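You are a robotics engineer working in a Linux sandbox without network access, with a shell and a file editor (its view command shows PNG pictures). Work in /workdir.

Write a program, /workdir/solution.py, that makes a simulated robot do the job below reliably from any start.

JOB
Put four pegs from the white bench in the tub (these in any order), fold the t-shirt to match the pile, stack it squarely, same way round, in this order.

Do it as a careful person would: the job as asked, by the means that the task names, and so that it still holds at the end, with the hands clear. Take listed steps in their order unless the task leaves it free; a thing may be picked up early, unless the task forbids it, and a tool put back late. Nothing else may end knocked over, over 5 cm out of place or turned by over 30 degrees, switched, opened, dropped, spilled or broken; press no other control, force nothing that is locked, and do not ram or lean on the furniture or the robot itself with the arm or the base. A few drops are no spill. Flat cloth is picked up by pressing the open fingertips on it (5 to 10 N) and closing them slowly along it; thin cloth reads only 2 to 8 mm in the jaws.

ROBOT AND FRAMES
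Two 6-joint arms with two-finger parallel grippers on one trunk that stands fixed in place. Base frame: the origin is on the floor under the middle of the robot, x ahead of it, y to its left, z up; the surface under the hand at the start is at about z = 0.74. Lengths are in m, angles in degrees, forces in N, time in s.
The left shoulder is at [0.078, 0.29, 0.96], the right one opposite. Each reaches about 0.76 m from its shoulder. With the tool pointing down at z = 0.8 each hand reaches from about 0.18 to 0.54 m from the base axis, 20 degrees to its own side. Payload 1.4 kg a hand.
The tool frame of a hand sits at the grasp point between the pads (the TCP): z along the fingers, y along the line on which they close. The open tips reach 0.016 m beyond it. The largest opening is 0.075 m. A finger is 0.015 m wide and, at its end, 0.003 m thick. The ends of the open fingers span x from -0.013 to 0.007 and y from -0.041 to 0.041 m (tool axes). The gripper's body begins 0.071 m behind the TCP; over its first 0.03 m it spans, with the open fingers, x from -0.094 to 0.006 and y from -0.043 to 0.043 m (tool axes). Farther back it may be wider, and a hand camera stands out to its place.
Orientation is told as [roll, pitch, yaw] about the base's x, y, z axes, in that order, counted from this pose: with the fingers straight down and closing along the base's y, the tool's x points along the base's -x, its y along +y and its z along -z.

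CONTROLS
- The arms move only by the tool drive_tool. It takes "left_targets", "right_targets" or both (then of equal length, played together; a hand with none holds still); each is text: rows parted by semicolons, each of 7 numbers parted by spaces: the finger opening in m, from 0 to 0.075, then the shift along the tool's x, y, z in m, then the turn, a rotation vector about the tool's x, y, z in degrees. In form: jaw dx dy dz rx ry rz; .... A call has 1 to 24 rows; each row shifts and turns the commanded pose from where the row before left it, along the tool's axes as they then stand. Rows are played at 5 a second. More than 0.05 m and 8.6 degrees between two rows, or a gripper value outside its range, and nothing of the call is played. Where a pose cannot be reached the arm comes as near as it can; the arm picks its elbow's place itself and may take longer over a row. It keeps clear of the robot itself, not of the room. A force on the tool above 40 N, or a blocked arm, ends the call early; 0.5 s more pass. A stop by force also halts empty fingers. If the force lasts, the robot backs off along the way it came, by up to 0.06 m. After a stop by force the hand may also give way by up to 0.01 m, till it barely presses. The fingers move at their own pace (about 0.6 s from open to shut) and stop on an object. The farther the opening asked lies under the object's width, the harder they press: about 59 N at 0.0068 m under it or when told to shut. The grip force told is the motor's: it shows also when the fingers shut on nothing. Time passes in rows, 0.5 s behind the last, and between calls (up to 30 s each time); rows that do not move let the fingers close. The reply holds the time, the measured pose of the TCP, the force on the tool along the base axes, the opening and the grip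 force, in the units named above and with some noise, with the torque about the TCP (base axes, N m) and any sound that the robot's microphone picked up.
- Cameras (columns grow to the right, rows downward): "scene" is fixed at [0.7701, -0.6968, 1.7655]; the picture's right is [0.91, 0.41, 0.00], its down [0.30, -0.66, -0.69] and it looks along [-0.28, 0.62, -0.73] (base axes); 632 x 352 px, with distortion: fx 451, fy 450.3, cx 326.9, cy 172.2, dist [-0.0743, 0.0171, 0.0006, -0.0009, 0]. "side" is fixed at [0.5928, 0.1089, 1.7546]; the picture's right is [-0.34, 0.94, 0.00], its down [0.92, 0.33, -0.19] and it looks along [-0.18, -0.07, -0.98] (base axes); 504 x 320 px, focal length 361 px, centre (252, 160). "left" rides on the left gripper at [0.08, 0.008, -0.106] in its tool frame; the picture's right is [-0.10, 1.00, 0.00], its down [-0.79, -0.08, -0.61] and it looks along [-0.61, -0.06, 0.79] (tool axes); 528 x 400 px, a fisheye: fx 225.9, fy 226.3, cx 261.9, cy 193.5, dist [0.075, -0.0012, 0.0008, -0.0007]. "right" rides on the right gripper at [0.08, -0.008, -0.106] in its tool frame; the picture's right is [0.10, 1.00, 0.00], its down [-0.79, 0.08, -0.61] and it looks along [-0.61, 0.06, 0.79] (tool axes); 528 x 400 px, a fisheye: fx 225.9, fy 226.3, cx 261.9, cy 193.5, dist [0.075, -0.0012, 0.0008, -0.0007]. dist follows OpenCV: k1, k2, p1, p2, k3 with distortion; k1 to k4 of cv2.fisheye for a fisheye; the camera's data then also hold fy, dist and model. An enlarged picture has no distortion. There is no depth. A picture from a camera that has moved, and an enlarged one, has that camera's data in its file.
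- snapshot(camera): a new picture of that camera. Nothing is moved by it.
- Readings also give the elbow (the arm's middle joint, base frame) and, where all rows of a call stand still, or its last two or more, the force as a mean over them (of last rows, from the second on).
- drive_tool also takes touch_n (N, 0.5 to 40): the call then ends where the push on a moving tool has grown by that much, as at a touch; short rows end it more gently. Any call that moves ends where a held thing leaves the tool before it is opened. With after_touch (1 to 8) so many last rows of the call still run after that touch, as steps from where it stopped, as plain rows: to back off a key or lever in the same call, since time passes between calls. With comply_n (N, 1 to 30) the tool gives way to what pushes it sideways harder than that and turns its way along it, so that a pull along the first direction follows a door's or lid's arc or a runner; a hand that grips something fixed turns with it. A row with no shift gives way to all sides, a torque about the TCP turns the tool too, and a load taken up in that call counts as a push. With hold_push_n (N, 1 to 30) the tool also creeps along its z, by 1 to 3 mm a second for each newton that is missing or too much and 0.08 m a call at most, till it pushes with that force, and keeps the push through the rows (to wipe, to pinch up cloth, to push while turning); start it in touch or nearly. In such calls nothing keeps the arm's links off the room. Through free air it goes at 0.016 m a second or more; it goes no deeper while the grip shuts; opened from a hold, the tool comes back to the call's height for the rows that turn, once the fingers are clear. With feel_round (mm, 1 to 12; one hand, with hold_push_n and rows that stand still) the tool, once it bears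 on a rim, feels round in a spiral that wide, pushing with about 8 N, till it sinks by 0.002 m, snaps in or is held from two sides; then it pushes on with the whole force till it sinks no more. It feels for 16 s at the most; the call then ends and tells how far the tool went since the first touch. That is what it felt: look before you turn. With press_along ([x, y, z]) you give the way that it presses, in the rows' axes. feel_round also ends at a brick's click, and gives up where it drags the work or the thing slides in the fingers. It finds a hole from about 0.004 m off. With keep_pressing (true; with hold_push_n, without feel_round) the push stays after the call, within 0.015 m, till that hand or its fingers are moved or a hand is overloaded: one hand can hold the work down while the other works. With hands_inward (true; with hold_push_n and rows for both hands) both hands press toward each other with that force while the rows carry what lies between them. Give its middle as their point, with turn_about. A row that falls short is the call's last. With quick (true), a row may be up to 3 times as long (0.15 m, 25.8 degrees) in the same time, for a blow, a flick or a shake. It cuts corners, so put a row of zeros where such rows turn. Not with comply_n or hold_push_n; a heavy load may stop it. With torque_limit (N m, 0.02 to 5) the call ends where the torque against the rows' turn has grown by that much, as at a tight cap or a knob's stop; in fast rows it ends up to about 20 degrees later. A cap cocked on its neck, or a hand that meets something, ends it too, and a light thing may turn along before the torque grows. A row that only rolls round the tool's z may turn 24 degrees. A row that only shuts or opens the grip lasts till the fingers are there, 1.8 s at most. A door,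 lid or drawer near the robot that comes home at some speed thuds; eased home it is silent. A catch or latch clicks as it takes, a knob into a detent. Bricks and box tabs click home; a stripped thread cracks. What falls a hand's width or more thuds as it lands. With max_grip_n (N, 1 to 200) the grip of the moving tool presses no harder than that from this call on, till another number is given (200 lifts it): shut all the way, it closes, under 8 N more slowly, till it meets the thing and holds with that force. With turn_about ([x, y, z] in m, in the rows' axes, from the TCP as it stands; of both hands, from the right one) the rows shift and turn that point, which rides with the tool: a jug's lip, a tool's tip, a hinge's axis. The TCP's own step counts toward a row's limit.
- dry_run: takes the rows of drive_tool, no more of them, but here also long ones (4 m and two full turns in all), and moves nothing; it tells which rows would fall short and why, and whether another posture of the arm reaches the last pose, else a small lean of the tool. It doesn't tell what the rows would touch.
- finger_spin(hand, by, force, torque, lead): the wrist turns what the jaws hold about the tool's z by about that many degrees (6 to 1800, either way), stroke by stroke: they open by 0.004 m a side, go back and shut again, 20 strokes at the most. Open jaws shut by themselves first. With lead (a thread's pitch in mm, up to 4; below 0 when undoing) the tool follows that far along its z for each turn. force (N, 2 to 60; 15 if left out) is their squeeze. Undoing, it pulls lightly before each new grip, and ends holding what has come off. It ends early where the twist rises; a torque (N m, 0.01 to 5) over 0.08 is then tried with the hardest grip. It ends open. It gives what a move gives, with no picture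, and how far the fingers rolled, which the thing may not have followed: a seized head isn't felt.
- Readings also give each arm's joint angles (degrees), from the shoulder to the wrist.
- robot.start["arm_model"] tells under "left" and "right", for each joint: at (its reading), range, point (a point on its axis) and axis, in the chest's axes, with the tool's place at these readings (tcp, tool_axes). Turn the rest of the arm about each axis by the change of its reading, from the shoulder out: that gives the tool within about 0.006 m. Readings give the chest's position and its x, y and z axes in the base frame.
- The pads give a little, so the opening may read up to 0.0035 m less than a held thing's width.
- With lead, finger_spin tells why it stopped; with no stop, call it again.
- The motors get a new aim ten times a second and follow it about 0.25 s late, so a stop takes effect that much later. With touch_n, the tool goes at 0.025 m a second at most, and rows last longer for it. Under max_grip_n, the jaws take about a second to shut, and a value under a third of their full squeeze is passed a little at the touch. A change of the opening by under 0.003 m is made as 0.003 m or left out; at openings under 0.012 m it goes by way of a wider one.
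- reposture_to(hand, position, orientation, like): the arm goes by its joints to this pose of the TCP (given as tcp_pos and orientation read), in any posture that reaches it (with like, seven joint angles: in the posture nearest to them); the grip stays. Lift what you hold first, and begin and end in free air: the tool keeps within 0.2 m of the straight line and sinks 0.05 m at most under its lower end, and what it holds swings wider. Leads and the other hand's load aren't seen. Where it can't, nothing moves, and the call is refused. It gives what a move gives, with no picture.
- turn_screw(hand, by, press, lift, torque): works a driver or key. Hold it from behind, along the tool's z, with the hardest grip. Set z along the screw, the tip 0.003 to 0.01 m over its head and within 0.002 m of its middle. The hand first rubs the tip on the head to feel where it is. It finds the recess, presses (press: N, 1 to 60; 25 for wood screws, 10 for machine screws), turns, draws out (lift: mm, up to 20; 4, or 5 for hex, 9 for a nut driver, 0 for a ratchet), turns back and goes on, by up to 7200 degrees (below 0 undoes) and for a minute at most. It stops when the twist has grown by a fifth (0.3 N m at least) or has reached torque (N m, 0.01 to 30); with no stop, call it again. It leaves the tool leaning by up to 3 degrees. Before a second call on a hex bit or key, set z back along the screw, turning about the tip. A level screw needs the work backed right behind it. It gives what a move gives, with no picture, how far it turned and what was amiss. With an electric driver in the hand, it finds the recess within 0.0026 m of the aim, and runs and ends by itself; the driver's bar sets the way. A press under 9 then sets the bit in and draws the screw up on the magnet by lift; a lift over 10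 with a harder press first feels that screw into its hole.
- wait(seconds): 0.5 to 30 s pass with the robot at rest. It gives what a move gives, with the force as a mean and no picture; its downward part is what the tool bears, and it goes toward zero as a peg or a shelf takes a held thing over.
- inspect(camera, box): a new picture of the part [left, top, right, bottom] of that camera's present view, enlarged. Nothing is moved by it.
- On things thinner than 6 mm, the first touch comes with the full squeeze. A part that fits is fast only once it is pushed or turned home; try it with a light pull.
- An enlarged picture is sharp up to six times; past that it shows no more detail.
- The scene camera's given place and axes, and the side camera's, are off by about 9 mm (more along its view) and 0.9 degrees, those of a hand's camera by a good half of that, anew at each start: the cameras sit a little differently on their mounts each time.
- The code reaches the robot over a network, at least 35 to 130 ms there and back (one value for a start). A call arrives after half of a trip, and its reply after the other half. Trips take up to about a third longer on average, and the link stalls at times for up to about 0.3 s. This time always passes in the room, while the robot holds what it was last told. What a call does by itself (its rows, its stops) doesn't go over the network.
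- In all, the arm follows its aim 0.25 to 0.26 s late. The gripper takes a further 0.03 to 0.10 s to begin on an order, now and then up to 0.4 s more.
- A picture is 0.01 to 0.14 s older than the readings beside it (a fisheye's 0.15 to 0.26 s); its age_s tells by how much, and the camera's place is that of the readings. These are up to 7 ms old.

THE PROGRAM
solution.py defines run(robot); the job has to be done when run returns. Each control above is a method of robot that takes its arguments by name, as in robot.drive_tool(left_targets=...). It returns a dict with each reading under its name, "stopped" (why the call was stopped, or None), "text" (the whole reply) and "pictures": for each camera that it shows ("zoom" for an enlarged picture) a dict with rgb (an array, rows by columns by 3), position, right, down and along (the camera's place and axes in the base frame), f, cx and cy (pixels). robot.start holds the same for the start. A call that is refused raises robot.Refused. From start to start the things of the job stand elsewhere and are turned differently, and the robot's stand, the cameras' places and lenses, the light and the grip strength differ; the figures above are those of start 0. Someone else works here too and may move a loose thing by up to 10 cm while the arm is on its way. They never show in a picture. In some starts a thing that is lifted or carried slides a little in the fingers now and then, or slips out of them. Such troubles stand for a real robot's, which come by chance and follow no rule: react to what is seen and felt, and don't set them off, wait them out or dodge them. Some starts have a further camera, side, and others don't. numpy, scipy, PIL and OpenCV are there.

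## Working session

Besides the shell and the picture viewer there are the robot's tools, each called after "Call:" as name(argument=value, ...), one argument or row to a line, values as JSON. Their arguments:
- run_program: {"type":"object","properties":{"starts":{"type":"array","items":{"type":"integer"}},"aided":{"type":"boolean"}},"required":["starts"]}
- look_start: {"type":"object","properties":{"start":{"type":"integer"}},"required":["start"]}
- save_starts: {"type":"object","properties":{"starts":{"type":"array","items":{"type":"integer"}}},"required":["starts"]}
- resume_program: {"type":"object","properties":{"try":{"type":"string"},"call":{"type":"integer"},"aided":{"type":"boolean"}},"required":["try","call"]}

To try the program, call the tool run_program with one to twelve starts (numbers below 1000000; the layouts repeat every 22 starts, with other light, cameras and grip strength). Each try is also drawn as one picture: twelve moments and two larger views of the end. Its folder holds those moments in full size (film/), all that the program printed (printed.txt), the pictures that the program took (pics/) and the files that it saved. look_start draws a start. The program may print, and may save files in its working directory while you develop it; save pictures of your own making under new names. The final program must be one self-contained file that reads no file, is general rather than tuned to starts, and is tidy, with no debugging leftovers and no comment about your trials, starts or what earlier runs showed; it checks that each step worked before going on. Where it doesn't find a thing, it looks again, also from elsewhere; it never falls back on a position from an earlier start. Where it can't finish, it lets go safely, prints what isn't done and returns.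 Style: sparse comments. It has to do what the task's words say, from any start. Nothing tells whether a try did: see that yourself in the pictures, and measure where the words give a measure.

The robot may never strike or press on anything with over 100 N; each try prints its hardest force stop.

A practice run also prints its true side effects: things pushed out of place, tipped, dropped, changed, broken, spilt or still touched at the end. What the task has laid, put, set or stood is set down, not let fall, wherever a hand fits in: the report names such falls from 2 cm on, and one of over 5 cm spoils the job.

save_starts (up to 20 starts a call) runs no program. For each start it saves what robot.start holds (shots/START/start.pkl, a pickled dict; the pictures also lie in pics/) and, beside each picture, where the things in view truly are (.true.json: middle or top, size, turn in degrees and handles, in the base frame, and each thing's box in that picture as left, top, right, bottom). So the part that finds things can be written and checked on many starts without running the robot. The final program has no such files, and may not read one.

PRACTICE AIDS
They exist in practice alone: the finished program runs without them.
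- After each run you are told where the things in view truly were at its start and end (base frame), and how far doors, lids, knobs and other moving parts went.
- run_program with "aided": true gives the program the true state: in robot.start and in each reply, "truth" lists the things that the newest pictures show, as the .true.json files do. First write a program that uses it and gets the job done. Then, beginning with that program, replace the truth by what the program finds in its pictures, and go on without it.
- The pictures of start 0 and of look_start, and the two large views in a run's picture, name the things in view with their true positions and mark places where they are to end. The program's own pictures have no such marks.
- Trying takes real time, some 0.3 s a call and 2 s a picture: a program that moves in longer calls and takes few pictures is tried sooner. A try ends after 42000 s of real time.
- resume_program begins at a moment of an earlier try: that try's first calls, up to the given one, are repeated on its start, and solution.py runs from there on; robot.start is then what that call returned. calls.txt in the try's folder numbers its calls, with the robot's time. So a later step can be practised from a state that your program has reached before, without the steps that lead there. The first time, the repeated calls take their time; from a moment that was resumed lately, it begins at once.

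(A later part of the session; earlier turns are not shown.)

```bash
cd /workdir && cat src/e_bench.py src/f_pegs.py src/g_shape.py
```

```text
# ---------------------------------------------------------------- what lies on the bench

PEG_HALF = np.array([0.039, 0.009])
TUB_HALF = np.array([0.065, 0.055])
TUB_RIM = BENCH + 0.05
PILE_HALF = np.array([0.118, 0.105])
PILE_TOP = BENCH + 0.041
PRINT_PLACE = -0.04


def distance_to(points, frame, half):
    return norm(np.maximum(abs(frame.local(points)) - half, 0))


class Bench:
    """Where the pegs, the tub, the pile and the shirt were seen last."""

    def __init__(self, body):
        self.body = body
        self.eyes = Eyes(body)
        self.grid = Grid((0.08, -0.86), (0.9, 0.68), 0.003)
        self.edge = Frame((0.16, 0), 0)
        self.sights, self.pegs = [], []
        self.tub = self.pile = self.pile_goal = self.shirt = None
        self.pile_top, self.pile_fit = PILE_TOP, 0.0

    def survey(self):
        """Parks the arms and looks at the whole bench with every camera."""
        self.body.park()
        self.sights = self.eyes.overview()
        self.find_things()

    def get_bearings(self):
        """The first survey, with a round of closer looks that calibrates the cameras and the arms."""
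        self.survey()
        marks = at([thing.origin for thing in self.find_pegs() + [self.tub] if thing] or [(0.5, 0)], BENCH)
        closer = []
        for sight in self.sights[-2:]:
            for joints in self.eyes.viewpoints(sight, marks, 6):
                Move(self.body).swing({sight.name: joints, OTHER[sight.name]: PARK}).pause(4).play()
                closer.append(self.eyes.look(sight.name))
        self.survey()
        self.eyes.calibrate(self.sights + closer)
        log("bias", [self.body.arm[h].bias for h in HANDS])  #DEV
        self.find_edge()
        self.find_things()

    def look_closer(self, hand, xy, yaw=None, height=0.27):
        """A picture by one hand from above a place, or from as near to it as the arm gets."""
        arm = self.body.arm[hand]
        xy = arm.base + unit(xy - arm.base) * np.clip(norm(xy - arm.base) + 0.03, 0.3, 0.62)
        plan = self.body.plan({hand: [Station(at(xy, BENCH + height), arm.bearing(xy) if yaw is None else yaw, SUPPLE)]})
        if not plan:
            raise Failure("the hand cannot get there to look")
        Move(self.body).begin(plan, 0.02).pause(3).play()
        return self.eyes.look(hand)

    def search(self):
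        """Looks over the bench from other places too."""
        self.survey()
        for hand in HANDS:
            for x, y in ((0.3, 0.05), (0.6, 0.1), (0.55, 0.36), (0.32, 0.36)):
                with contextlib.suppress(Failure):
                    self.sights.append(self.look_closer(hand, np.array([x, y if hand == "left" else -1.5 * y])))
        self.find_things()

    def near(self, y):
        """The x at which the bench begins."""
        return (self.edge.axes[0] @ self.edge.origin - self.edge.axes[0, 1] * np.asarray(y)) / self.edge.axes[0, 0]

    def find_edge(self):
        floor, white = (footprint(self.sights, colour, self.grid, [BENCH]) > 0.5 for colour in ("floor", "white"))
        points = self.grid.xy[1:-4][floor[:-5] & ~floor[1:-4] & morph(white, cv2.MORPH_OPEN, 5)[5:]]
        points = points[(points[:, 1] > -0.65) & (points[:, 1] < 0.4) & (points[:, 0] < 0.6)]
        best = 50
        for yaw in np.arange(-60, 60.1, 1):
            depth = np.sort(points @ way(yaw))
            support = np.searchsorted(depth, depth + 0.01) - np.arange(len(depth))
            if len(depth) and support.max() > best:
                best, self.edge = support.max(), Frame(way(yaw) * (depth[support.argmax()] + 0.007), yaw)
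        log("edge", self.edge.origin, self.edge.yaw, best)  #DEV

    def find_things(self):
        grid, room = self.grid, self.body.room
        self.find_pile()
        self.shirt = self.find_shirt(self.sights)
        self.tub = self.tub and self.find_tub(Grid(self.tub.origin - 0.12, self.tub.origin + 0.12, 0.003)) or self.find_tub(grid)
        for name in ("tub", "pile", "shirt"):
            room.boxes.pop(name, None)
        if self.tub:
            room.boxes["tub"] = self.tub, TUB_HALF, BENCH, TUB_RIM
            room.wall = max(room.wall, self.tub.origin[1] + 0.075)
        if self.pile:
            room.boxes["pile"] = self.pile, PILE_HALF, BENCH, self.pile_top
        log("seen", [(n, f.origin, round(f.yaw)) for n, f in [("tub", self.tub), ("pile", self.pile)] if f], self.pile_fit)  #DEV

    def find_shirt(self, sights):
        cloth = morph(footprint(sights, "garment", self.grid, [BENCH + 0.009]) > 0.55, cv2.MORPH_OPEN, 1)
        loose = cloth & ~self.grid.within(self.pile, PILE_HALF + 0.025) if self.pile else cloth
        return next(map(filled, self.grid.blobs(loose, 0.008)), None)

    def find_pegs(self):
        grid = self.grid
        red = morph(footprint(self.sights, "peg", grid, [BENCH + 0.009]) > 0.4, cv2.MORPH_CLOSE, 1)
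        red &= self.edge.local(grid.xy)[..., 0] > -0.03
        if self.tub:
            red &= ~grid.within(self.tub, TUB_HALF - 0.004)
        self.pegs = [self.peg_in(blob) for blob in grid.blobs(red, 0.0005)]
        self.body.room.wall = max([self.body.room.wall] + [peg.origin[1] + 0.075 for peg in self.pegs])
        log("pegs", [(f.origin, round(f.yaw)) for f in self.pegs])  #DEV
        return self.pegs

    def peg_in(self, blob):
        box, (length, width) = box_of(self.grid.xy[blob])
        if length < 0.1 and width < 0.033:
            return box
        return matches(self.grid.outline(blob), outline_of(corners_of(PEG_HALF)), 3)[0].frame

    def find_tub(self, grid):
        yellow = footprint(self.sights, "tub", grid, [TUB_RIM - 0.025, TUB_RIM]) > 0.55
        for blob in grid.blobs(morph(yellow & (self.edge.local(grid.xy)[..., 0] > -0.03), cv2.MORPH_CLOSE, 3), 0.005):
            box, size = box_of(grid.xy[blob])
            if abs(size - 2 * TUB_HALF).max() < 0.025 and blob.sum() == blob[1:-1, 1:-1].sum():
                return box
        return None

    def fit_pile(self, guess):
        """Moves the pattern of a folded shirt (cloth, print, bare bench around) to where the pictures suit it best."""
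        grid = Grid(guess.origin - 0.25, guess.origin + 0.25, 0.005)
        cloth = 2 * footprint(self.sights, "cloth", grid, [self.pile_top - 0.012], 0.5) - 1
        points = Grid((-0.15, -0.135), (0.151, 0.136), 0.015).xy.reshape(-1, 2)
        beyond, printed = (abs(points) - PILE_HALF).max(1), (abs(points - [PRINT_PLACE, 0]) < [0.058, 0.07]).all(1)
        pattern = np.where(printed, -0.5, np.clip(-beyond / 0.008, -1, 1))
        nudges, frame = np.array(list(itertools.product((0, -1, 1), repeat=3))), guess
        for size in (0.02, 0.014, 0.01, 0.007, 0.004, 0.002):
            frames = [Frame(frame.origin + size * nudge[:2], frame.yaw + 400 * size * nudge[2]) for nudge in nudges]
            blurred = cv2.GaussianBlur(cloth, (0, 0), 1 + 100 * size)
            frame = frames[np.argmax(grid.sample(blurred, [f.world(points) for f in frames]) @ pattern)]
        return grid.sample(cloth, frame.world(points)) @ pattern / abs(pattern).sum(), frame

    def find_pile(self):
        """Follows the pile from where it was, or finds it by its print; its frame points from the fold to the collar."""
        fits = [self.fit_pile(guess) for guess in (self.pile, self.pile_goal) if guess]
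        self.pile_goal = None
        if all(fit < 0.7 for fit, _ in fits):
            prints = []
            for mark in (mark for sight in self.sights for mark in sight.marks(["print"])):
                if all(norm(mark.frame.origin - other.origin) > 0.05 for other in prints):
                    prints.append(mark.frame)
            guesses = [Frame(f.origin - PRINT_PLACE * way(f.yaw + side), f.yaw + side) for f in prints for side in (90, -90)]
            fits += [self.fit_pile(guess) for guess in guesses
                     if not self.pile or abs(wrap(guess.yaw - self.pile.yaw)) < 60]
        self.pile_fit, frame = max(fits, key=lambda fit: fit[0], default=(0, None))
        if self.pile_fit > 0.5:
            self.pile = frame

    def free_spot(self, wish, radius, pegs, weights=(1, 1)):
        """The clear place within the left arm's easy reach that is nearest to the wish."""
        spots = Grid((0.3, -0.05), (0.56, 0.381), 0.01).xy.reshape(-1, 2)
        gaps = [self.edge.local(spots)[:, 0]] + [distance_to(spots, peg, PEG_HALF) for peg in pegs]
        if self.shirt is not None:
            gaps.append(cKDTree(self.grid.xy[self.shirt][::7]).query(spots)[0])
        if "tub" in self.body.room.boxes:
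            gaps.append(distance_to(spots, self.tub, TUB_HALF))
        return spots[np.argmin(norm((spots - wish) * weights) + 50 * np.maximum(radius - np.min(gaps, 0), 0))]

    def tub_has_moved(self, hand):
        """Whether the hand's camera shows bare bench where the tub was seen."""
        grid = Grid(self.tub.origin - 0.1, self.tub.origin + 0.1, 0.004)
        white, clear, tub = self.eyes.look(hand).map(("white", "clear", "tub"), grid, TUB_RIM - 0.015)
        log("tub moved?", (white * clear * (1 - tub))[grid.within(self.tub, TUB_HALF - 0.008)].mean())  #DEV
        return (white * clear * (1 - tub))[grid.within(self.tub, TUB_HALF - 0.008)].mean() > 0.12
# ---------------------------------------------------------------- pegs and tub

TUB_SIDING = np.array([0.48, 0.38])


def cheapest(plans):
    return min(filter(None, plans), key=lambda plan: plan.cost, default=None)


def priced(plan, extra, limit=np.inf):
    return plan._replace(cost=plan.cost + extra) if plan and plan.cost < limit else None


class Pegs:
    """Puts pegs in the tub, and shifts the tub when it is too far off or in the way."""

    def __init__(self, bench):
        self.bench, self.body = bench, bench.body
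        self.stored = self.turns = 0
        self.tub_home = self.tub_yaw = None
        self.doubted = False

    def mind_heap(self):
        if self.bench.shirt is not None:
            box, size = box_of(self.bench.grid.xy[self.bench.shirt])
            self.body.room.boxes["shirt"] = box, np.maximum(size / 2 - 0.035, 0.01), BENCH, BENCH + 0.065

    def transfer(self, hand, peg, spot=None):
        """The best plan for picking a peg up and setting it down level, in the tub or else on a spot of the bench."""
        out, plans = self.body.arm[hand].bearing, []
        if spot is None:
            (place, height), grips, limit = self.next_berth(), [0], 4
        else:
            place, height = Frame(spot, peg.yaw + out(spot) - out(peg.origin)), BENCH + 0.006
            grips, limit = [0, -0.015, 0.015, -0.027, 0.027], 25
        for grip, flip in itertools.product(grips, (0, 180)):
            here, there = peg.world([grip, 0]), Frame(place.origin, place.yaw + flip).world([grip, 0])
            twist = wrap(place.yaw + flip - peg.yaw - out(there) + out(here))
            yaw = peg.yaw + out(there) - out(here) + twist
            path = [Station(at(here, BENCH + 0.1), peg.yaw), Station(at(here, BENCH + 0.03), peg.yaw, LOOSE, STIFF),
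                    Station(at(here, BENCH + 0.004), peg.yaw, (0.14, 0.02, 0.17), RIGID),
                    Station(at(there, BENCH + 0.14), yaw, LOOSE, (0, 0.2, 0.2)),
                    Station(at(there, BENCH + 0.07), yaw, LOOSE, RIGID), Station(at(there, height), yaw, SUPPLE, RIGID)]
            if abs(twist) < 125:
                plans.append(priced(self.body.plan({hand: path}, 0.045), 200 * abs(grip), limit))
        return cheapest(plans)

    def next_berth(self):
        """Three pegs go side by side on the tub's floor, and further ones across them."""
        tub = self.bench.tub
        if self.stored < 3:
            return Frame(tub.world([(-0.023, 0.023, 0)[self.stored], 0]), tub.yaw + 90), BENCH + 0.014
        return Frame(tub.origin, tub.yaw), BENCH + 0.028

    def store_one(self):
        bench, arms = self.bench, self.body.arm
        self.mind_heap()
        if norm(bench.tub.origin - arms["left"].base) > 0.545:
            return self.set_tub_aside()
        self.turns += 1
        peg = bench.pegs[self.turns % len(bench.pegs)]
        hands = sorted(HANDS, key=lambda h: abs(norm(peg.origin - arms[h].base) - 0.35))
        for spot, hand in itertools.product((None, bench.free_spot((0.45, 0.12), 0.085, bench.pegs)), hands):
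            if self.transfer(hand, peg, spot):
                return self.move_peg(hand, peg, spot)
        return self.draw_nearer(hands[0], peg)

    def move_peg(self, hand, peg, spot):
        body, plan = self.body, self.transfer(hand, peg, spot)
        Move(body).begin(plan, 0.045).pause(3).play(max_grip_n=200)
        seen = [m.frame for m in self.bench.eyes.look(hand).marks(["peg"])]
        seen = [f for f in seen if norm(f.origin - peg.origin) < 0.12 and norm(f.origin - self.bench.tub.origin) > 0.06
                and all(norm(f.origin - other.origin) > 0.02 for other in self.bench.pegs if other is not peg)]
        log("peg", hand, peg.origin, plan.cost, [f.origin - peg.origin for f in seen])  #DEV
        if seen:
            peg = min(seen, key=lambda f: norm(f.origin - peg.origin))
            plan = self.transfer(hand, peg, spot)
            if not plan:
                raise Failure("the peg has moved")
        Move(body).begin(plan).take(plan, 1, speed=0.17).take(plan, 2, speed=0.05).pause(2).grip([hand], 0, 4).play()
        log("gripped", body.tip(hand), body.width(hand), body.force(hand))  #DEV
        if not 0.008 < body.width(hand) < 0.03:
            raise Failure("the fingers missed the peg")
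        Move(body).take(plan, 0).begin(plan, station=3).pause(2).play()
        if spot is None and self.bench.tub_has_moved(hand):
            self.bench.survey()
            if not (self.bench.tub and self.transfer(hand, peg)):
                spot = peg.origin
            plan = self.transfer(hand, peg, spot) or plan
            Move(body).begin(plan, station=3).play()
        Move(body).take(plan, 4, speed=0.2).take(plan, 5, speed=0.06).play()
        log("lowered", body.tip(hand), body.width(hand), body.force(hand))  #DEV
        if body.width(hand) < 0.006:
            raise Failure("the peg slipped out")
        Move(body).grip([hand], body.width(hand) + 0.012).pause(2).take(plan, 4, speed=0.12).take(plan, 3).play()
        self.stored += spot is None

    def draw_nearer(self, hand, peg):
        """Hooks the shut fingertips behind a peg that is too far off to grip, and draws it in."""
        out = self.body.arm[hand].bearing(peg.origin)
        along, across = peg.axes * np.sign(peg.axes @ way(out))[:, None]
        pull = -unit(across + 1.5 * way(out))
        for back, beyond in ((0.004, 0.028), (0.014, 0.024), (0.024, 0.022), (0.03, 0.016)):
            spot = peg.origin - back * along + beyond * across
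            steps = ((0, 0.07), (0, 0.03), (0, 0.001), (0.085, 0.001), (0.075, 0.08))
            plan = cheapest(priced(self.body.plan({hand: [Station(at(spot + far * pull, BENCH + up), out + spin, SUPPLE, STIFF)
                                                          for far, up in steps]}, 0.004), 0, 45) for spin in (-25, 0, 25))
            if plan:
                log("hook", peg.origin, back, plan.cost, plan.poses[hand][2][1][2])  #DEV
                return Move(self.body).begin(plan, 0.004).take(plan, 1, speed=0.12).take(plan, 2, speed=0.04).pause(1) \
                    .take(plan, 3, speed=0.05).pause(1).take(plan, 4).play()
        raise Failure("a peg is out of reach")

    def tub_in_the_way(self):
        return self.bench.tub.world(corners_of(TUB_HALF - 0.008))[:, 1].min() < 0.315

    def set_tub_aside(self):
        self.body.room.boxes.pop("tub", None)
        spot = self.bench.free_spot(TUB_SIDING, 0.12 if self.bench.pegs else 0.085, self.bench.pegs, (1, 3))
        halfway = self.bench.free_spot((0.5, 0.2), 0.12, self.bench.pegs)
        self.move_tub([Frame(spot, yaw) for yaw in (0, 180)], [Frame(spot, yaw) for yaw in (90, 270)],
                      [Frame(halfway, yaw) for yaw in range(0, 360, 90)])

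    def tub_is_home(self):
        tub, home = self.bench.tub, self.tub_home
        return not home or tub and norm(tub.origin - home.origin) < 0.034 and abs(wrap(tub.yaw - home.yaw, 90)) < 20

    def return_tub(self):
        home = self.tub_home
        inward = unit(self.body.arm["left"].base - home.origin)
        self.move_tub([home], [Frame(home.origin + 0.015 * inward, home.yaw + spin) for spin in (0, -10, 10)],
                      [Frame(home.origin + 0.15 * inward, home.yaw)])

    def tub_routes(self, tub, goals):
        """Plans, each with its goal, for carrying the tub by one of its walls."""
        for goal, side, along in itertools.product(goals, range(4), (0, -0.022, 0.022)):
            wall = Frame((0, 0), 90 * side).world([TUB_HALF[side % 2] - 0.003, along])
            spin, yaw = wrap(goal.yaw - tub.yaw), tub.yaw + 90 * side + 90
            path = []
            for share, up in ((0, 0.09), (0, 0.036), (0, 0), (0, 0.05), (0.5, 0.05), (1, 0.05), (1, -0.002), (1, 0.08)):
                frame = Frame(tub.origin + share * (goal.origin - tub.origin), tub.yaw + share * spin)
                path.append(Station(at(frame.world(wall), TUB_RIM - 0.021 + up), yaw + share * spin,
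                                    LOOSE if up else (0.4, 0.04, 0.6), RIGID if 1 < len(path) < 7 else STIFF))
            plan = abs(spin) < 100 and priced(self.body.plan({"left": path}, 0.04), 150 * abs(along) + abs(spin) / 30, 40)
            if plan:
                yield plan, goal

    def move_tub(self, *choices):
        """Carries the tub to a goal of the first choice that the arm can serve."""
        body, tub, hand = self.body, self.bench.tub, "left"
        if self.tub_home:
            tub = Frame(tub.origin, self.tub_yaw + wrap(tub.yaw - self.tub_yaw, 90))
        body.room.boxes.pop("tub", None)
        routes = next(filter(None, (list(self.tub_routes(tub, goals)) for goals in choices)), None)
        body.room.boxes["tub"] = tub, TUB_HALF, BENCH, TUB_RIM
        if not routes:
            raise Failure("the tub cannot be reached")
        plan, goal = min(routes, key=lambda route: route[0].cost)
        log("tub plan", plan.cost, goal.origin, goal.yaw, plan.poses[hand][2][1][:, 2])  #DEV
        Move(body).begin(plan, 0.04).pause(2).play()
        self.doubted = not self.doubted and self.bench.tub_has_moved(hand)
        if self.doubted:
            raise Failure("the tub has moved")
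        Move(body).take(plan, 1, speed=0.15).take(plan, 2, speed=0.05).pause(1).grip([hand], 0, 4).pause(2).play(max_grip_n=30)
        log("tub gripped", body.tip(hand), body.width(hand), body.force(hand))  #DEV
        if body.width(hand) < 0.001:
            raise Failure("the fingers missed the tub's wall")
        self.tub_home, self.tub_yaw = self.tub_home or tub, tub.yaw + wrap(goal.yaw - tub.yaw) / 2
        Move(body).take(plan, 3, speed=0.06).take(plan, 4, 5, speed=0.13).pause(1).take(plan, 6, speed=0.04).pause(1).play()
        self.tub_yaw = goal.yaw
        Move(body).grip([hand], 0.025).pause(2).take(plan, 7, speed=0.12).play(max_grip_n=200)
# ---------------------------------------------------------------- the shirt's shape

# Places on the flat shirt: toward the collar and to the side, from its middle.
SLEEVE = np.array([0.114, 0.269])
HEM = np.array([-0.23, 0.177])
SIDE = np.array([HEM, (0.033, 0.175), (0.022, 0.211), SLEEVE, (0.189, 0.151), (0.23, 0.055), (0.21, 0.015)])
FOLDED_SIDE = np.array([(HEM[0], PILE_HALF[1]), (0.208, PILE_HALF[1]), *SIDE[-2:]])
MIRROR = np.array([1, -1])
FLAT = outline_of(np.vstack([SIDE, SIDE[::-1] * MIRROR]))
ONE_SIDE_IN = outline_of(np.vstack([FOLDED_SIDE, SIDE[::-1] * MIRROR]))
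INSET = 0.03

Pinch = namedtuple("Pinch", "point outward")
Box = namedtuple("Box", "frame half excess fill")


class Shape:
    """The cloth as seen from above."""

    def __init__(self, grid, mask):
        self.cells, self.area = grid.xy[mask], mask.sum() * grid.step ** 2
        self.outline = grid.outline(mask)
        self.points = self.outline.points
        bend = ndimage.gaussian_filter1d(self.bend(3), 0.7, mode="wrap")
        self.corners = np.flatnonzero((bend == ndimage.maximum_filter1d(bend, 7, mode="wrap")) & (bend > 24))

    def bend(self, reach):
        """How sharply the outline turns at each point, over so many centimetres either way."""
        points = self.points
        return wrap(heading(np.roll(points, -reach, 0) - points) - heading(points - np.roll(points, reach, 0)))

    def pinch(self, corner):
        outward = heading(corner - self.cells[norm(self.cells - corner) < 0.06].mean(0))
        return Pinch(corner - (INSET - 0.006) * way(outward), outward)

    def corner_near(self, place):
        corners = self.points[self.corners]
        return corners[np.argmin(norm(corners - place))]

    def edges(self):
        """Pairs of corners, each with how promising it is: far apart, sharp, and with the cloth to one side."""
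        bend = self.bend(5)
        for i, j in itertools.combinations(self.corners, 2):
            pair = self.points[[i, j]]
            split = (Frame(pair[0], heading(pair[1] - pair[0])).local(self.cells[::9])[:, 1] > 0).mean()
            crossing = min(split, 1 - split) * np.clip((self.area - 0.04) / 0.03, 0, 1)
            yield min(norm(pair[0] - pair[1]), 0.38) + np.minimum(bend[[i, j]], 95).sum() / 500 - 0.6 * crossing, pair

    def hems(self):
        """The pairs of corners that could be the ends of the hem, each with how unlike one it is."""
        bend, count = self.bend(8), len(self.points)
        for i, j in itertools.permutations(self.corners, 2):
            edge = self.points[(i + np.arange((j - i) % count + 1)) % count]
            length, bow = abs(Frame(edge[0], heading(edge[-1] - edge[0])).local(edge)).max(0)
            flaws = np.r_[(length - 0.34) / 0.1, bow / 0.035, (bend[[i, j]] - 88) / 32]
            if abs(flaws).max() < 1 and length < 0.39:
                yield norm(flaws), self.points[[i, j]]


def squared(shape, yaw):
    """The rectangle that the cloth's four sides mostly keep to, headed about this way."""
    best = None
    for trial in yaw + np.arange(-40, 40.1, 1):
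        local = Frame((0, 0), trial).local(shape.points)
        sides = np.round((heading(shape.outline.normals) - trial) / 90).astype(int) % 4
        depth = (local * way(90 * sides)).sum(1)
        lines = np.array([np.median(np.r_[depth[sides == k], (local @ way(90 * k)).max()]) for k in range(4)])
        misfit = np.minimum(abs(depth - lines[sides]), 0.02).mean()
        if best is None or misfit < best[0]:
            best = misfit, Frame(Frame((0, 0), trial).world((lines[:2] - lines[2:]) / 2), trial), (lines[:2] + lines[2:]) / 2
    _, frame, half = best
    inside = (abs(frame.local(shape.cells)) < half).all(1).mean()
    return Box(frame, half, (abs(frame.local(shape.points)) - half).max(), shape.area * inside / (4 * half.prod()))
```

```bash
cd /workdir && cat exp/devlib.py exp/e8.py sim/go.py sim/lab.py show.py; ls runs | tail -50
```

```text
import time, traceback, pickle
np.set_printoptions(precision=3,suppress=True,linewidth=200)
_T0=time.time(); _S={'t':0,'n':0,'truth':None,'lines':[]}
def _f(x):
    if isinstance(x,(float,np.floating)): return round(float(x),4)
    if isinstance(x,(list,tuple)): return [_f(y) for y in x]
    return x
def log(*a):
    with open('log.txt','a') as f: print('[%d %.0fs %.0f]'%(_S['n'],_S['t'],time.time()-_T0),*map(_f,a),file=f)
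class Spy:
    def __init__(s,r):
        s.r=r; s.start=dict(r.start); s.Refused=r.Refused; _S['truth']=r.start.get('truth'); _S['robot']=s
        _S['model']=s.start.get('arm_model')
    def __getattr__(s,k):
        def f(**kw):
            _S['n']+=1
            o=getattr(s.r,k)(**kw)
            _S['t']=o.get('time_s',_S['t'])
            if 'truth' in o and any(t['name']=='teal t-shirt' for t in o['truth']): _S['truth']=o['truth']
            for l in o['text'].split('\n'):
                if k in('drive_tool','wait','reposture_to') and not l.startswith(('left_','right_','chest','time_s')) and l and 'allow a turn' not in l and 'stops so far' not in l: log('  >',l[:150])
            return o
        return f
_REC=[]
def keep(name,now):
    if len(_REC)<20 and 'BOT' not in globals():
        _REC.append((name,{k:v for k,v in now.items() if k not in('pictures','truth')},now['pictures'][name]))
        if len(_REC)==20: pickle.dump((dict(_REC[0][1],arm_model=_S['model']),_REC),open('rec.pkl','wb'))
def shirt():
    t=[t for t in _S['truth'] or [] if t['name']=='teal t-shirt']; return t[0] if t else None
def _dump(label,sights,**more):
    V=[dict({k:v for k,v in s.__dict__.items() if k not in('masks','colour')},clear=np.packbits(s.masks['clear']>0)) for s in sights]
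    with open('steps.pkl','ab') as f: pickle.dump(dict(label=label,n=_S['n'],t=_S['t'],sights=V,lines=_S['lines'],truth=shirt(),**more),f)
    _S['lines']=[]
def draw(points,label=None,bench=None):
    _S['lines'].append(np.array(points))
    if label:
        _dump(label,bench.sights,pile=bench.pile and(bench.pile.origin,bench.pile.yaw),outline=None if bench.shirt is None else bench.grid.outline(bench.shirt).points)
        t=shirt()
        if t: log('truth',{k:v for k,v in t.items() if k not in('name','centre','corners','box')})
def held(tag):
    if 'BOT' in globals(): log(tag,[BOT.held(h) for h in HANDS])
    if tag!='pinch': _dump(tag,[_S['eyes'].look(c) for c in (['scene'] if tag=='hang' else ['scene','right'])])
def let_go(b):
    high=[h for h in HANDS if b.tip(h)[2]>.82 and b.row[h].jaw==0 and b.width(h)>CLOTH_READS]
    if high:
        p=b.plan({h:[Station([x,.03+SIGN[h]*.12,z],b.arm[h].bearing([x,0])) for x,z in((.6,1.15),(.4,.77))] for h in HANDS},.03)
        Move(b).begin(p).take(p,1,speed=.35).attempt()
    m=Move(b);low=[h for h in HANDS if b.tip(h)[2]<.86]
    if low: m.press(low,0).grip(low,.04).pause(2).follow({h:[(m.last(h)[0]+UP*.08-at(way(b.arm[h].bearing(b.tip(h))),0)*.015,m.last(h)[1])] for h in low},.2).attempt(max_grip_n=200)
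def run(robot):
    robot=Spy(robot); b=Body(robot); B=Bench(b); P=Pegs(B); S=Shirt(B); K=Stack(B); _S['eyes']=B.eyes
    V.update(variant(robot)); log('variant',V)
    if 'BOT' in globals() and not BOT.pegs: B.survey();B.find_edge()
    else: B.get_bearings()
    if not B.pile: B.search()
    pickle.dump((_S['model'],B.eyes.errors,[b.arm[h].bias for h in HANDS],B.edge.origin,B.edge.yaw,B.pile.origin,B.pile.yaw),open('state.pkl','wb'))
    for k in range(9):
        try:
            if B.find_pegs(): P.store_one()
            elif P.tub_in_the_way(): P.mind_heap();P.set_tub_aside()
            else: break
        except Failure as e:
            log('FAIL',e); let_go(b)
        B.survey()
    pushes=0
    for k in range(V.get('steps',STEPS)):
        if time.time()-_T0>LIMIT: break
        try:
            if K.laid:
                if K.is_home(.01) or pushes>2: break
                pushes+=1;K.push_home()
            elif S.stage=='packet':
                pk=S.packet() or squared(Shape(B.grid,B.shirt),90)
                if norm(B.pile.origin-K.berth())>.04: K.draw_pile(K.berth())
                else: K.lay_packet(pk)
            else: S.work()
        except Failure as e:
            log('FAIL',e); let_go(b)
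        except Exception:
            log('FAIL',traceback.format_exc()); let_go(b); break
        B.survey()
    draw(B.pile.world(corners_of(PILE_HALF)),'end',B)
    log('END',k,S.stage,K.laid,BOT.score() if 'BOT' in globals() else '')
V={};STEPS=16;LIMIT=7000
def variant(robot):
    if 'BOT' in globals(): return getattr(BOT,'V',{})
    L=[0,2,6,7,8,10,11,12,14,16,17,19];s=which(robot);k=L.index(s) if s in L else 1
    return dict(anchor=k%4>0,angle=[60,90][k%2],allow=[.03,.02,.01][k%3])
# usage: go.py sid[:seed] ... [key=value]; runs solution.py on the stand-in, logs in tmp/w/<sid>_<seed>/
import shutil,time,traceback
from world import *
KW={a.split('=')[0]:eval(a.split('=')[1]) for a in sys.argv[1:] if '=' in a};SRC=open('/workdir/solution.py').read()
def one(a):
    sid,seed=(list(map(int,a.split(':')))+[0])[:2];d=f'/workdir/tmp/w/{sid}_{seed}';shutil.rmtree(d,ignore_errors=True);os.makedirs(d);os.chdir(d)
    kw=dict(KW);VV=kw.pop('V',[{}]);VV=dict(VV[seed%len(VV)]);kw.update(VV.pop('kw',{}));b=world(sid,seed,**kw);b.V=VV;b.depth=VV.get('depth');G={'BOT':b};exec(compile(SRC,'/workdir/solution.py','exec'),G);t0=Frame(b.tub.origin,b.tub.yaw);p0=b.pile.origin.copy();t=time.time()
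    try: G['run'](b)
    except Exception: return a+' '+traceback.format_exc()[-700:]
    F=[l.split('FAIL')[1].strip()[:40] for l in open('log.txt') if 'FAIL' in l]
    return f"{a} t={b.t:.0f}/{time.time()-t:.0f} pegs {sum((abs(b.tub.local(f.origin))<.05).all() for f in b.pegs)} tub {norm(b.tub.origin-t0.origin):.3f} {wrap(b.tub.yaw-t0.yaw):.0f} pile {norm(b.pile.origin-p0):.3f} {b.issues[:3]} {len(F)} {sorted(set(F))}"
if __name__=='__main__':
    from multiprocessing import Pool
    cv2.setNumThreads(0)
    for o in Pool(2).imap(one,[a for a in sys.argv[1:] if '=' not in a]): print(o,flush=True)
from pol import *
from multiprocessing import Pool
cv2.setNumThreads(0)
def fly(r,course,speed,axes=None):
    for k,pair in enumerate(course):
        A=[r.cmd[h][1] for h in HANDS] if axes is None else axes[k]
        now=np.array([tip_of(r.cmd[h]) for h in HANDS]);r.move({h:(pair[i]-A[i][:,2]*TIP,A[i]) for i,h in enumerate(HANDS)},max(norm(pair-now).max()/speed,.1))
def take(r,pts,out,jaw=.042):
    pinch(r,{h:(pts[i]+.004*way(out[i]),wrap(out[i]-90-swivel(pts),180)+swivel(pts)) for i,h in enumerate(HANDS)},.008) if 0 else None
    tw=wrap(np.array(out)-90-swivel(pts),180);g=lambda z,j:{h:(at(pts[i]+j/2*way(out[i]),z),facing(tw[i]+swivel(pts)),j) for i,h in enumerate(HANDS)}
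    r.move(g(.85,jaw),.3);r.move({},.5);r.move(g(.75,jaw),.3);r.move({},.5);r.move(g(.755,0),.8);return tw
def hang(r,pts,tw,heights,span,lane=.03,x=.42):
    go(r,at(pts,.84),.4,tw);go(r,abreast((pts.mean(0)+[x,lane])/2,1.04,span,swivel(pts)/2),.6,tw);go(r,abreast([x,lane],heights,span),.6,tw);r.move({},.8)
def pic(r,res=.004,tilt=0): return r.c.picture(res,(.17,.85,-.36,.38),tilt)
def sheet(f,jobs,cols=10):
    R=Pool(2).map(f,jobs,1);F=sum(R,[]);mont([x[0] for x in F],cols,'/workdir/v/a.png',[x[1] for x in F])
# usage: show.py dir... [res=] [cols=] [only=labels] [cam=]
exec(open('/workdir/dev.py').read())
def log(*a): pass
def steps(d):
    out=[]
    with open(d+'/steps.pkl','rb') as f:
        while True:
            try: s=pickle.load(f)
            except Exception: return out
            S=[]
            for v in s['sights']:
                o=Sight.__new__(Sight);o.__dict__.update(v);h,w=o.rgb.shape[:2];o.masks={'clear':np.unpackbits(v['clear'])[:h*w].reshape(h,w).astype(np.float32)}
                patch=o.project(at(Grid((0.3,-0.65),(0.8,0.4),0.02).xy,BENCH));patch=o.rgb[tuple(patch[o.inside(patch)].astype(int).T[::-1])];patch=patch if len(patch)>20 else o.rgb[::8,::8].reshape(-1,3)
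                o.white=np.median(patch[patch.min(1)>=np.percentile(patch.min(1),80)],0);o.colour=np.moveaxis(o.rgb/np.float32(np.maximum(o.white,1)),-1,0);S.append(o)
            s['sights']=S;out.append(s)
def top(s,box=(.17,.85,-.36,.38),res=.004,z=.75,cam=None,lines=True):
    X,Y=np.meshgrid(np.arange(box[1],box[0],-res),np.arange(box[3],box[2],-res),indexing='ij');im=np.zeros(X.shape+(3,),np.uint8)
    for v in s['sights'][::-1]:
        if cam and v.name!=cam: continue
        p=v.project(np.dstack([X,Y,X*0+z])).astype(np.float32);m=cv2.remap(v.masks['clear'],p,None,1)>(.5 if not cam else -1)
        im[m]=np.clip(cv2.remap(v.rgb,p,None,cv2.INTER_CUBIC)[m]/v.white*235,0,255)[:,::-1]
    px=lambda p:np.int32((np.array([box[1],box[3]])-np.array(p)[:,:2])[:,::-1]/res)
    if lines:
        for l in s['lines']: cv2.polylines(im,[px(l)],len(l)==4 or len(l)>30,(0,255,255) if len(l)==2 else(0,0,255))
        if s.get('pile'): cv2.polylines(im,[px(Frame(*s['pile']).world(corners_of(PILE_HALF)))],True,(255,0,0))
    return im
if __name__=='__main__':
    K=dict(res=.004,cols=10,only=None,cam=None,box=(.17,.85,-.36,.38),z=.75,lines=True);K.update({a.split('=')[0]:eval(a.split('=')[1]) for a in sys.argv[1:] if '=' in a});ims=[];L=[]
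    for d in [a for a in sys.argv[1:] if '=' not in a]:
        for s in steps(d):
            if 'pile' not in s or K['only'] and s['label'] not in K['only']: continue
            b=K['box']
            if s['label']=='push' or s['label']=='end' and s['outline'] is None: b=(b[0],b[1],s['pile'][0][1]-(b[3]-b[2])/2,s['pile'][0][1]+(b[3]-b[2])/2)
            ims.append(top(s,b,K['res'],K['z'],K['cam'],K['lines']));L.append(d.rstrip('/').split('/')[-1].split('start')[-1]+' '+s['label'])
    mont(ims,K['cols'],'/workdir/v/a.png',L)
011_start11
011_start13
011_start15
011_start18
011_start20
011_start21
011_start4
011_start5
011_start7
011_start9
012_start0
012_start13
012_start14
012_start15
012_start18
012_start20
012_start21
012_start4
012_start5
012_start9
013_start0
013_start13
013_start14
013_start15
013_start16
013_start18
013_start20
013_start21
013_start4
013_start5
013_start6
013_start9
014_start0
014_start10
014_start11
014_start12
014_start14
014_start16
014_start17
014_start19
014_start2
014_start6
014_start7
014_start8
015_start0
015_start11
015_start14
015_start18
015_start19
015_start5
```

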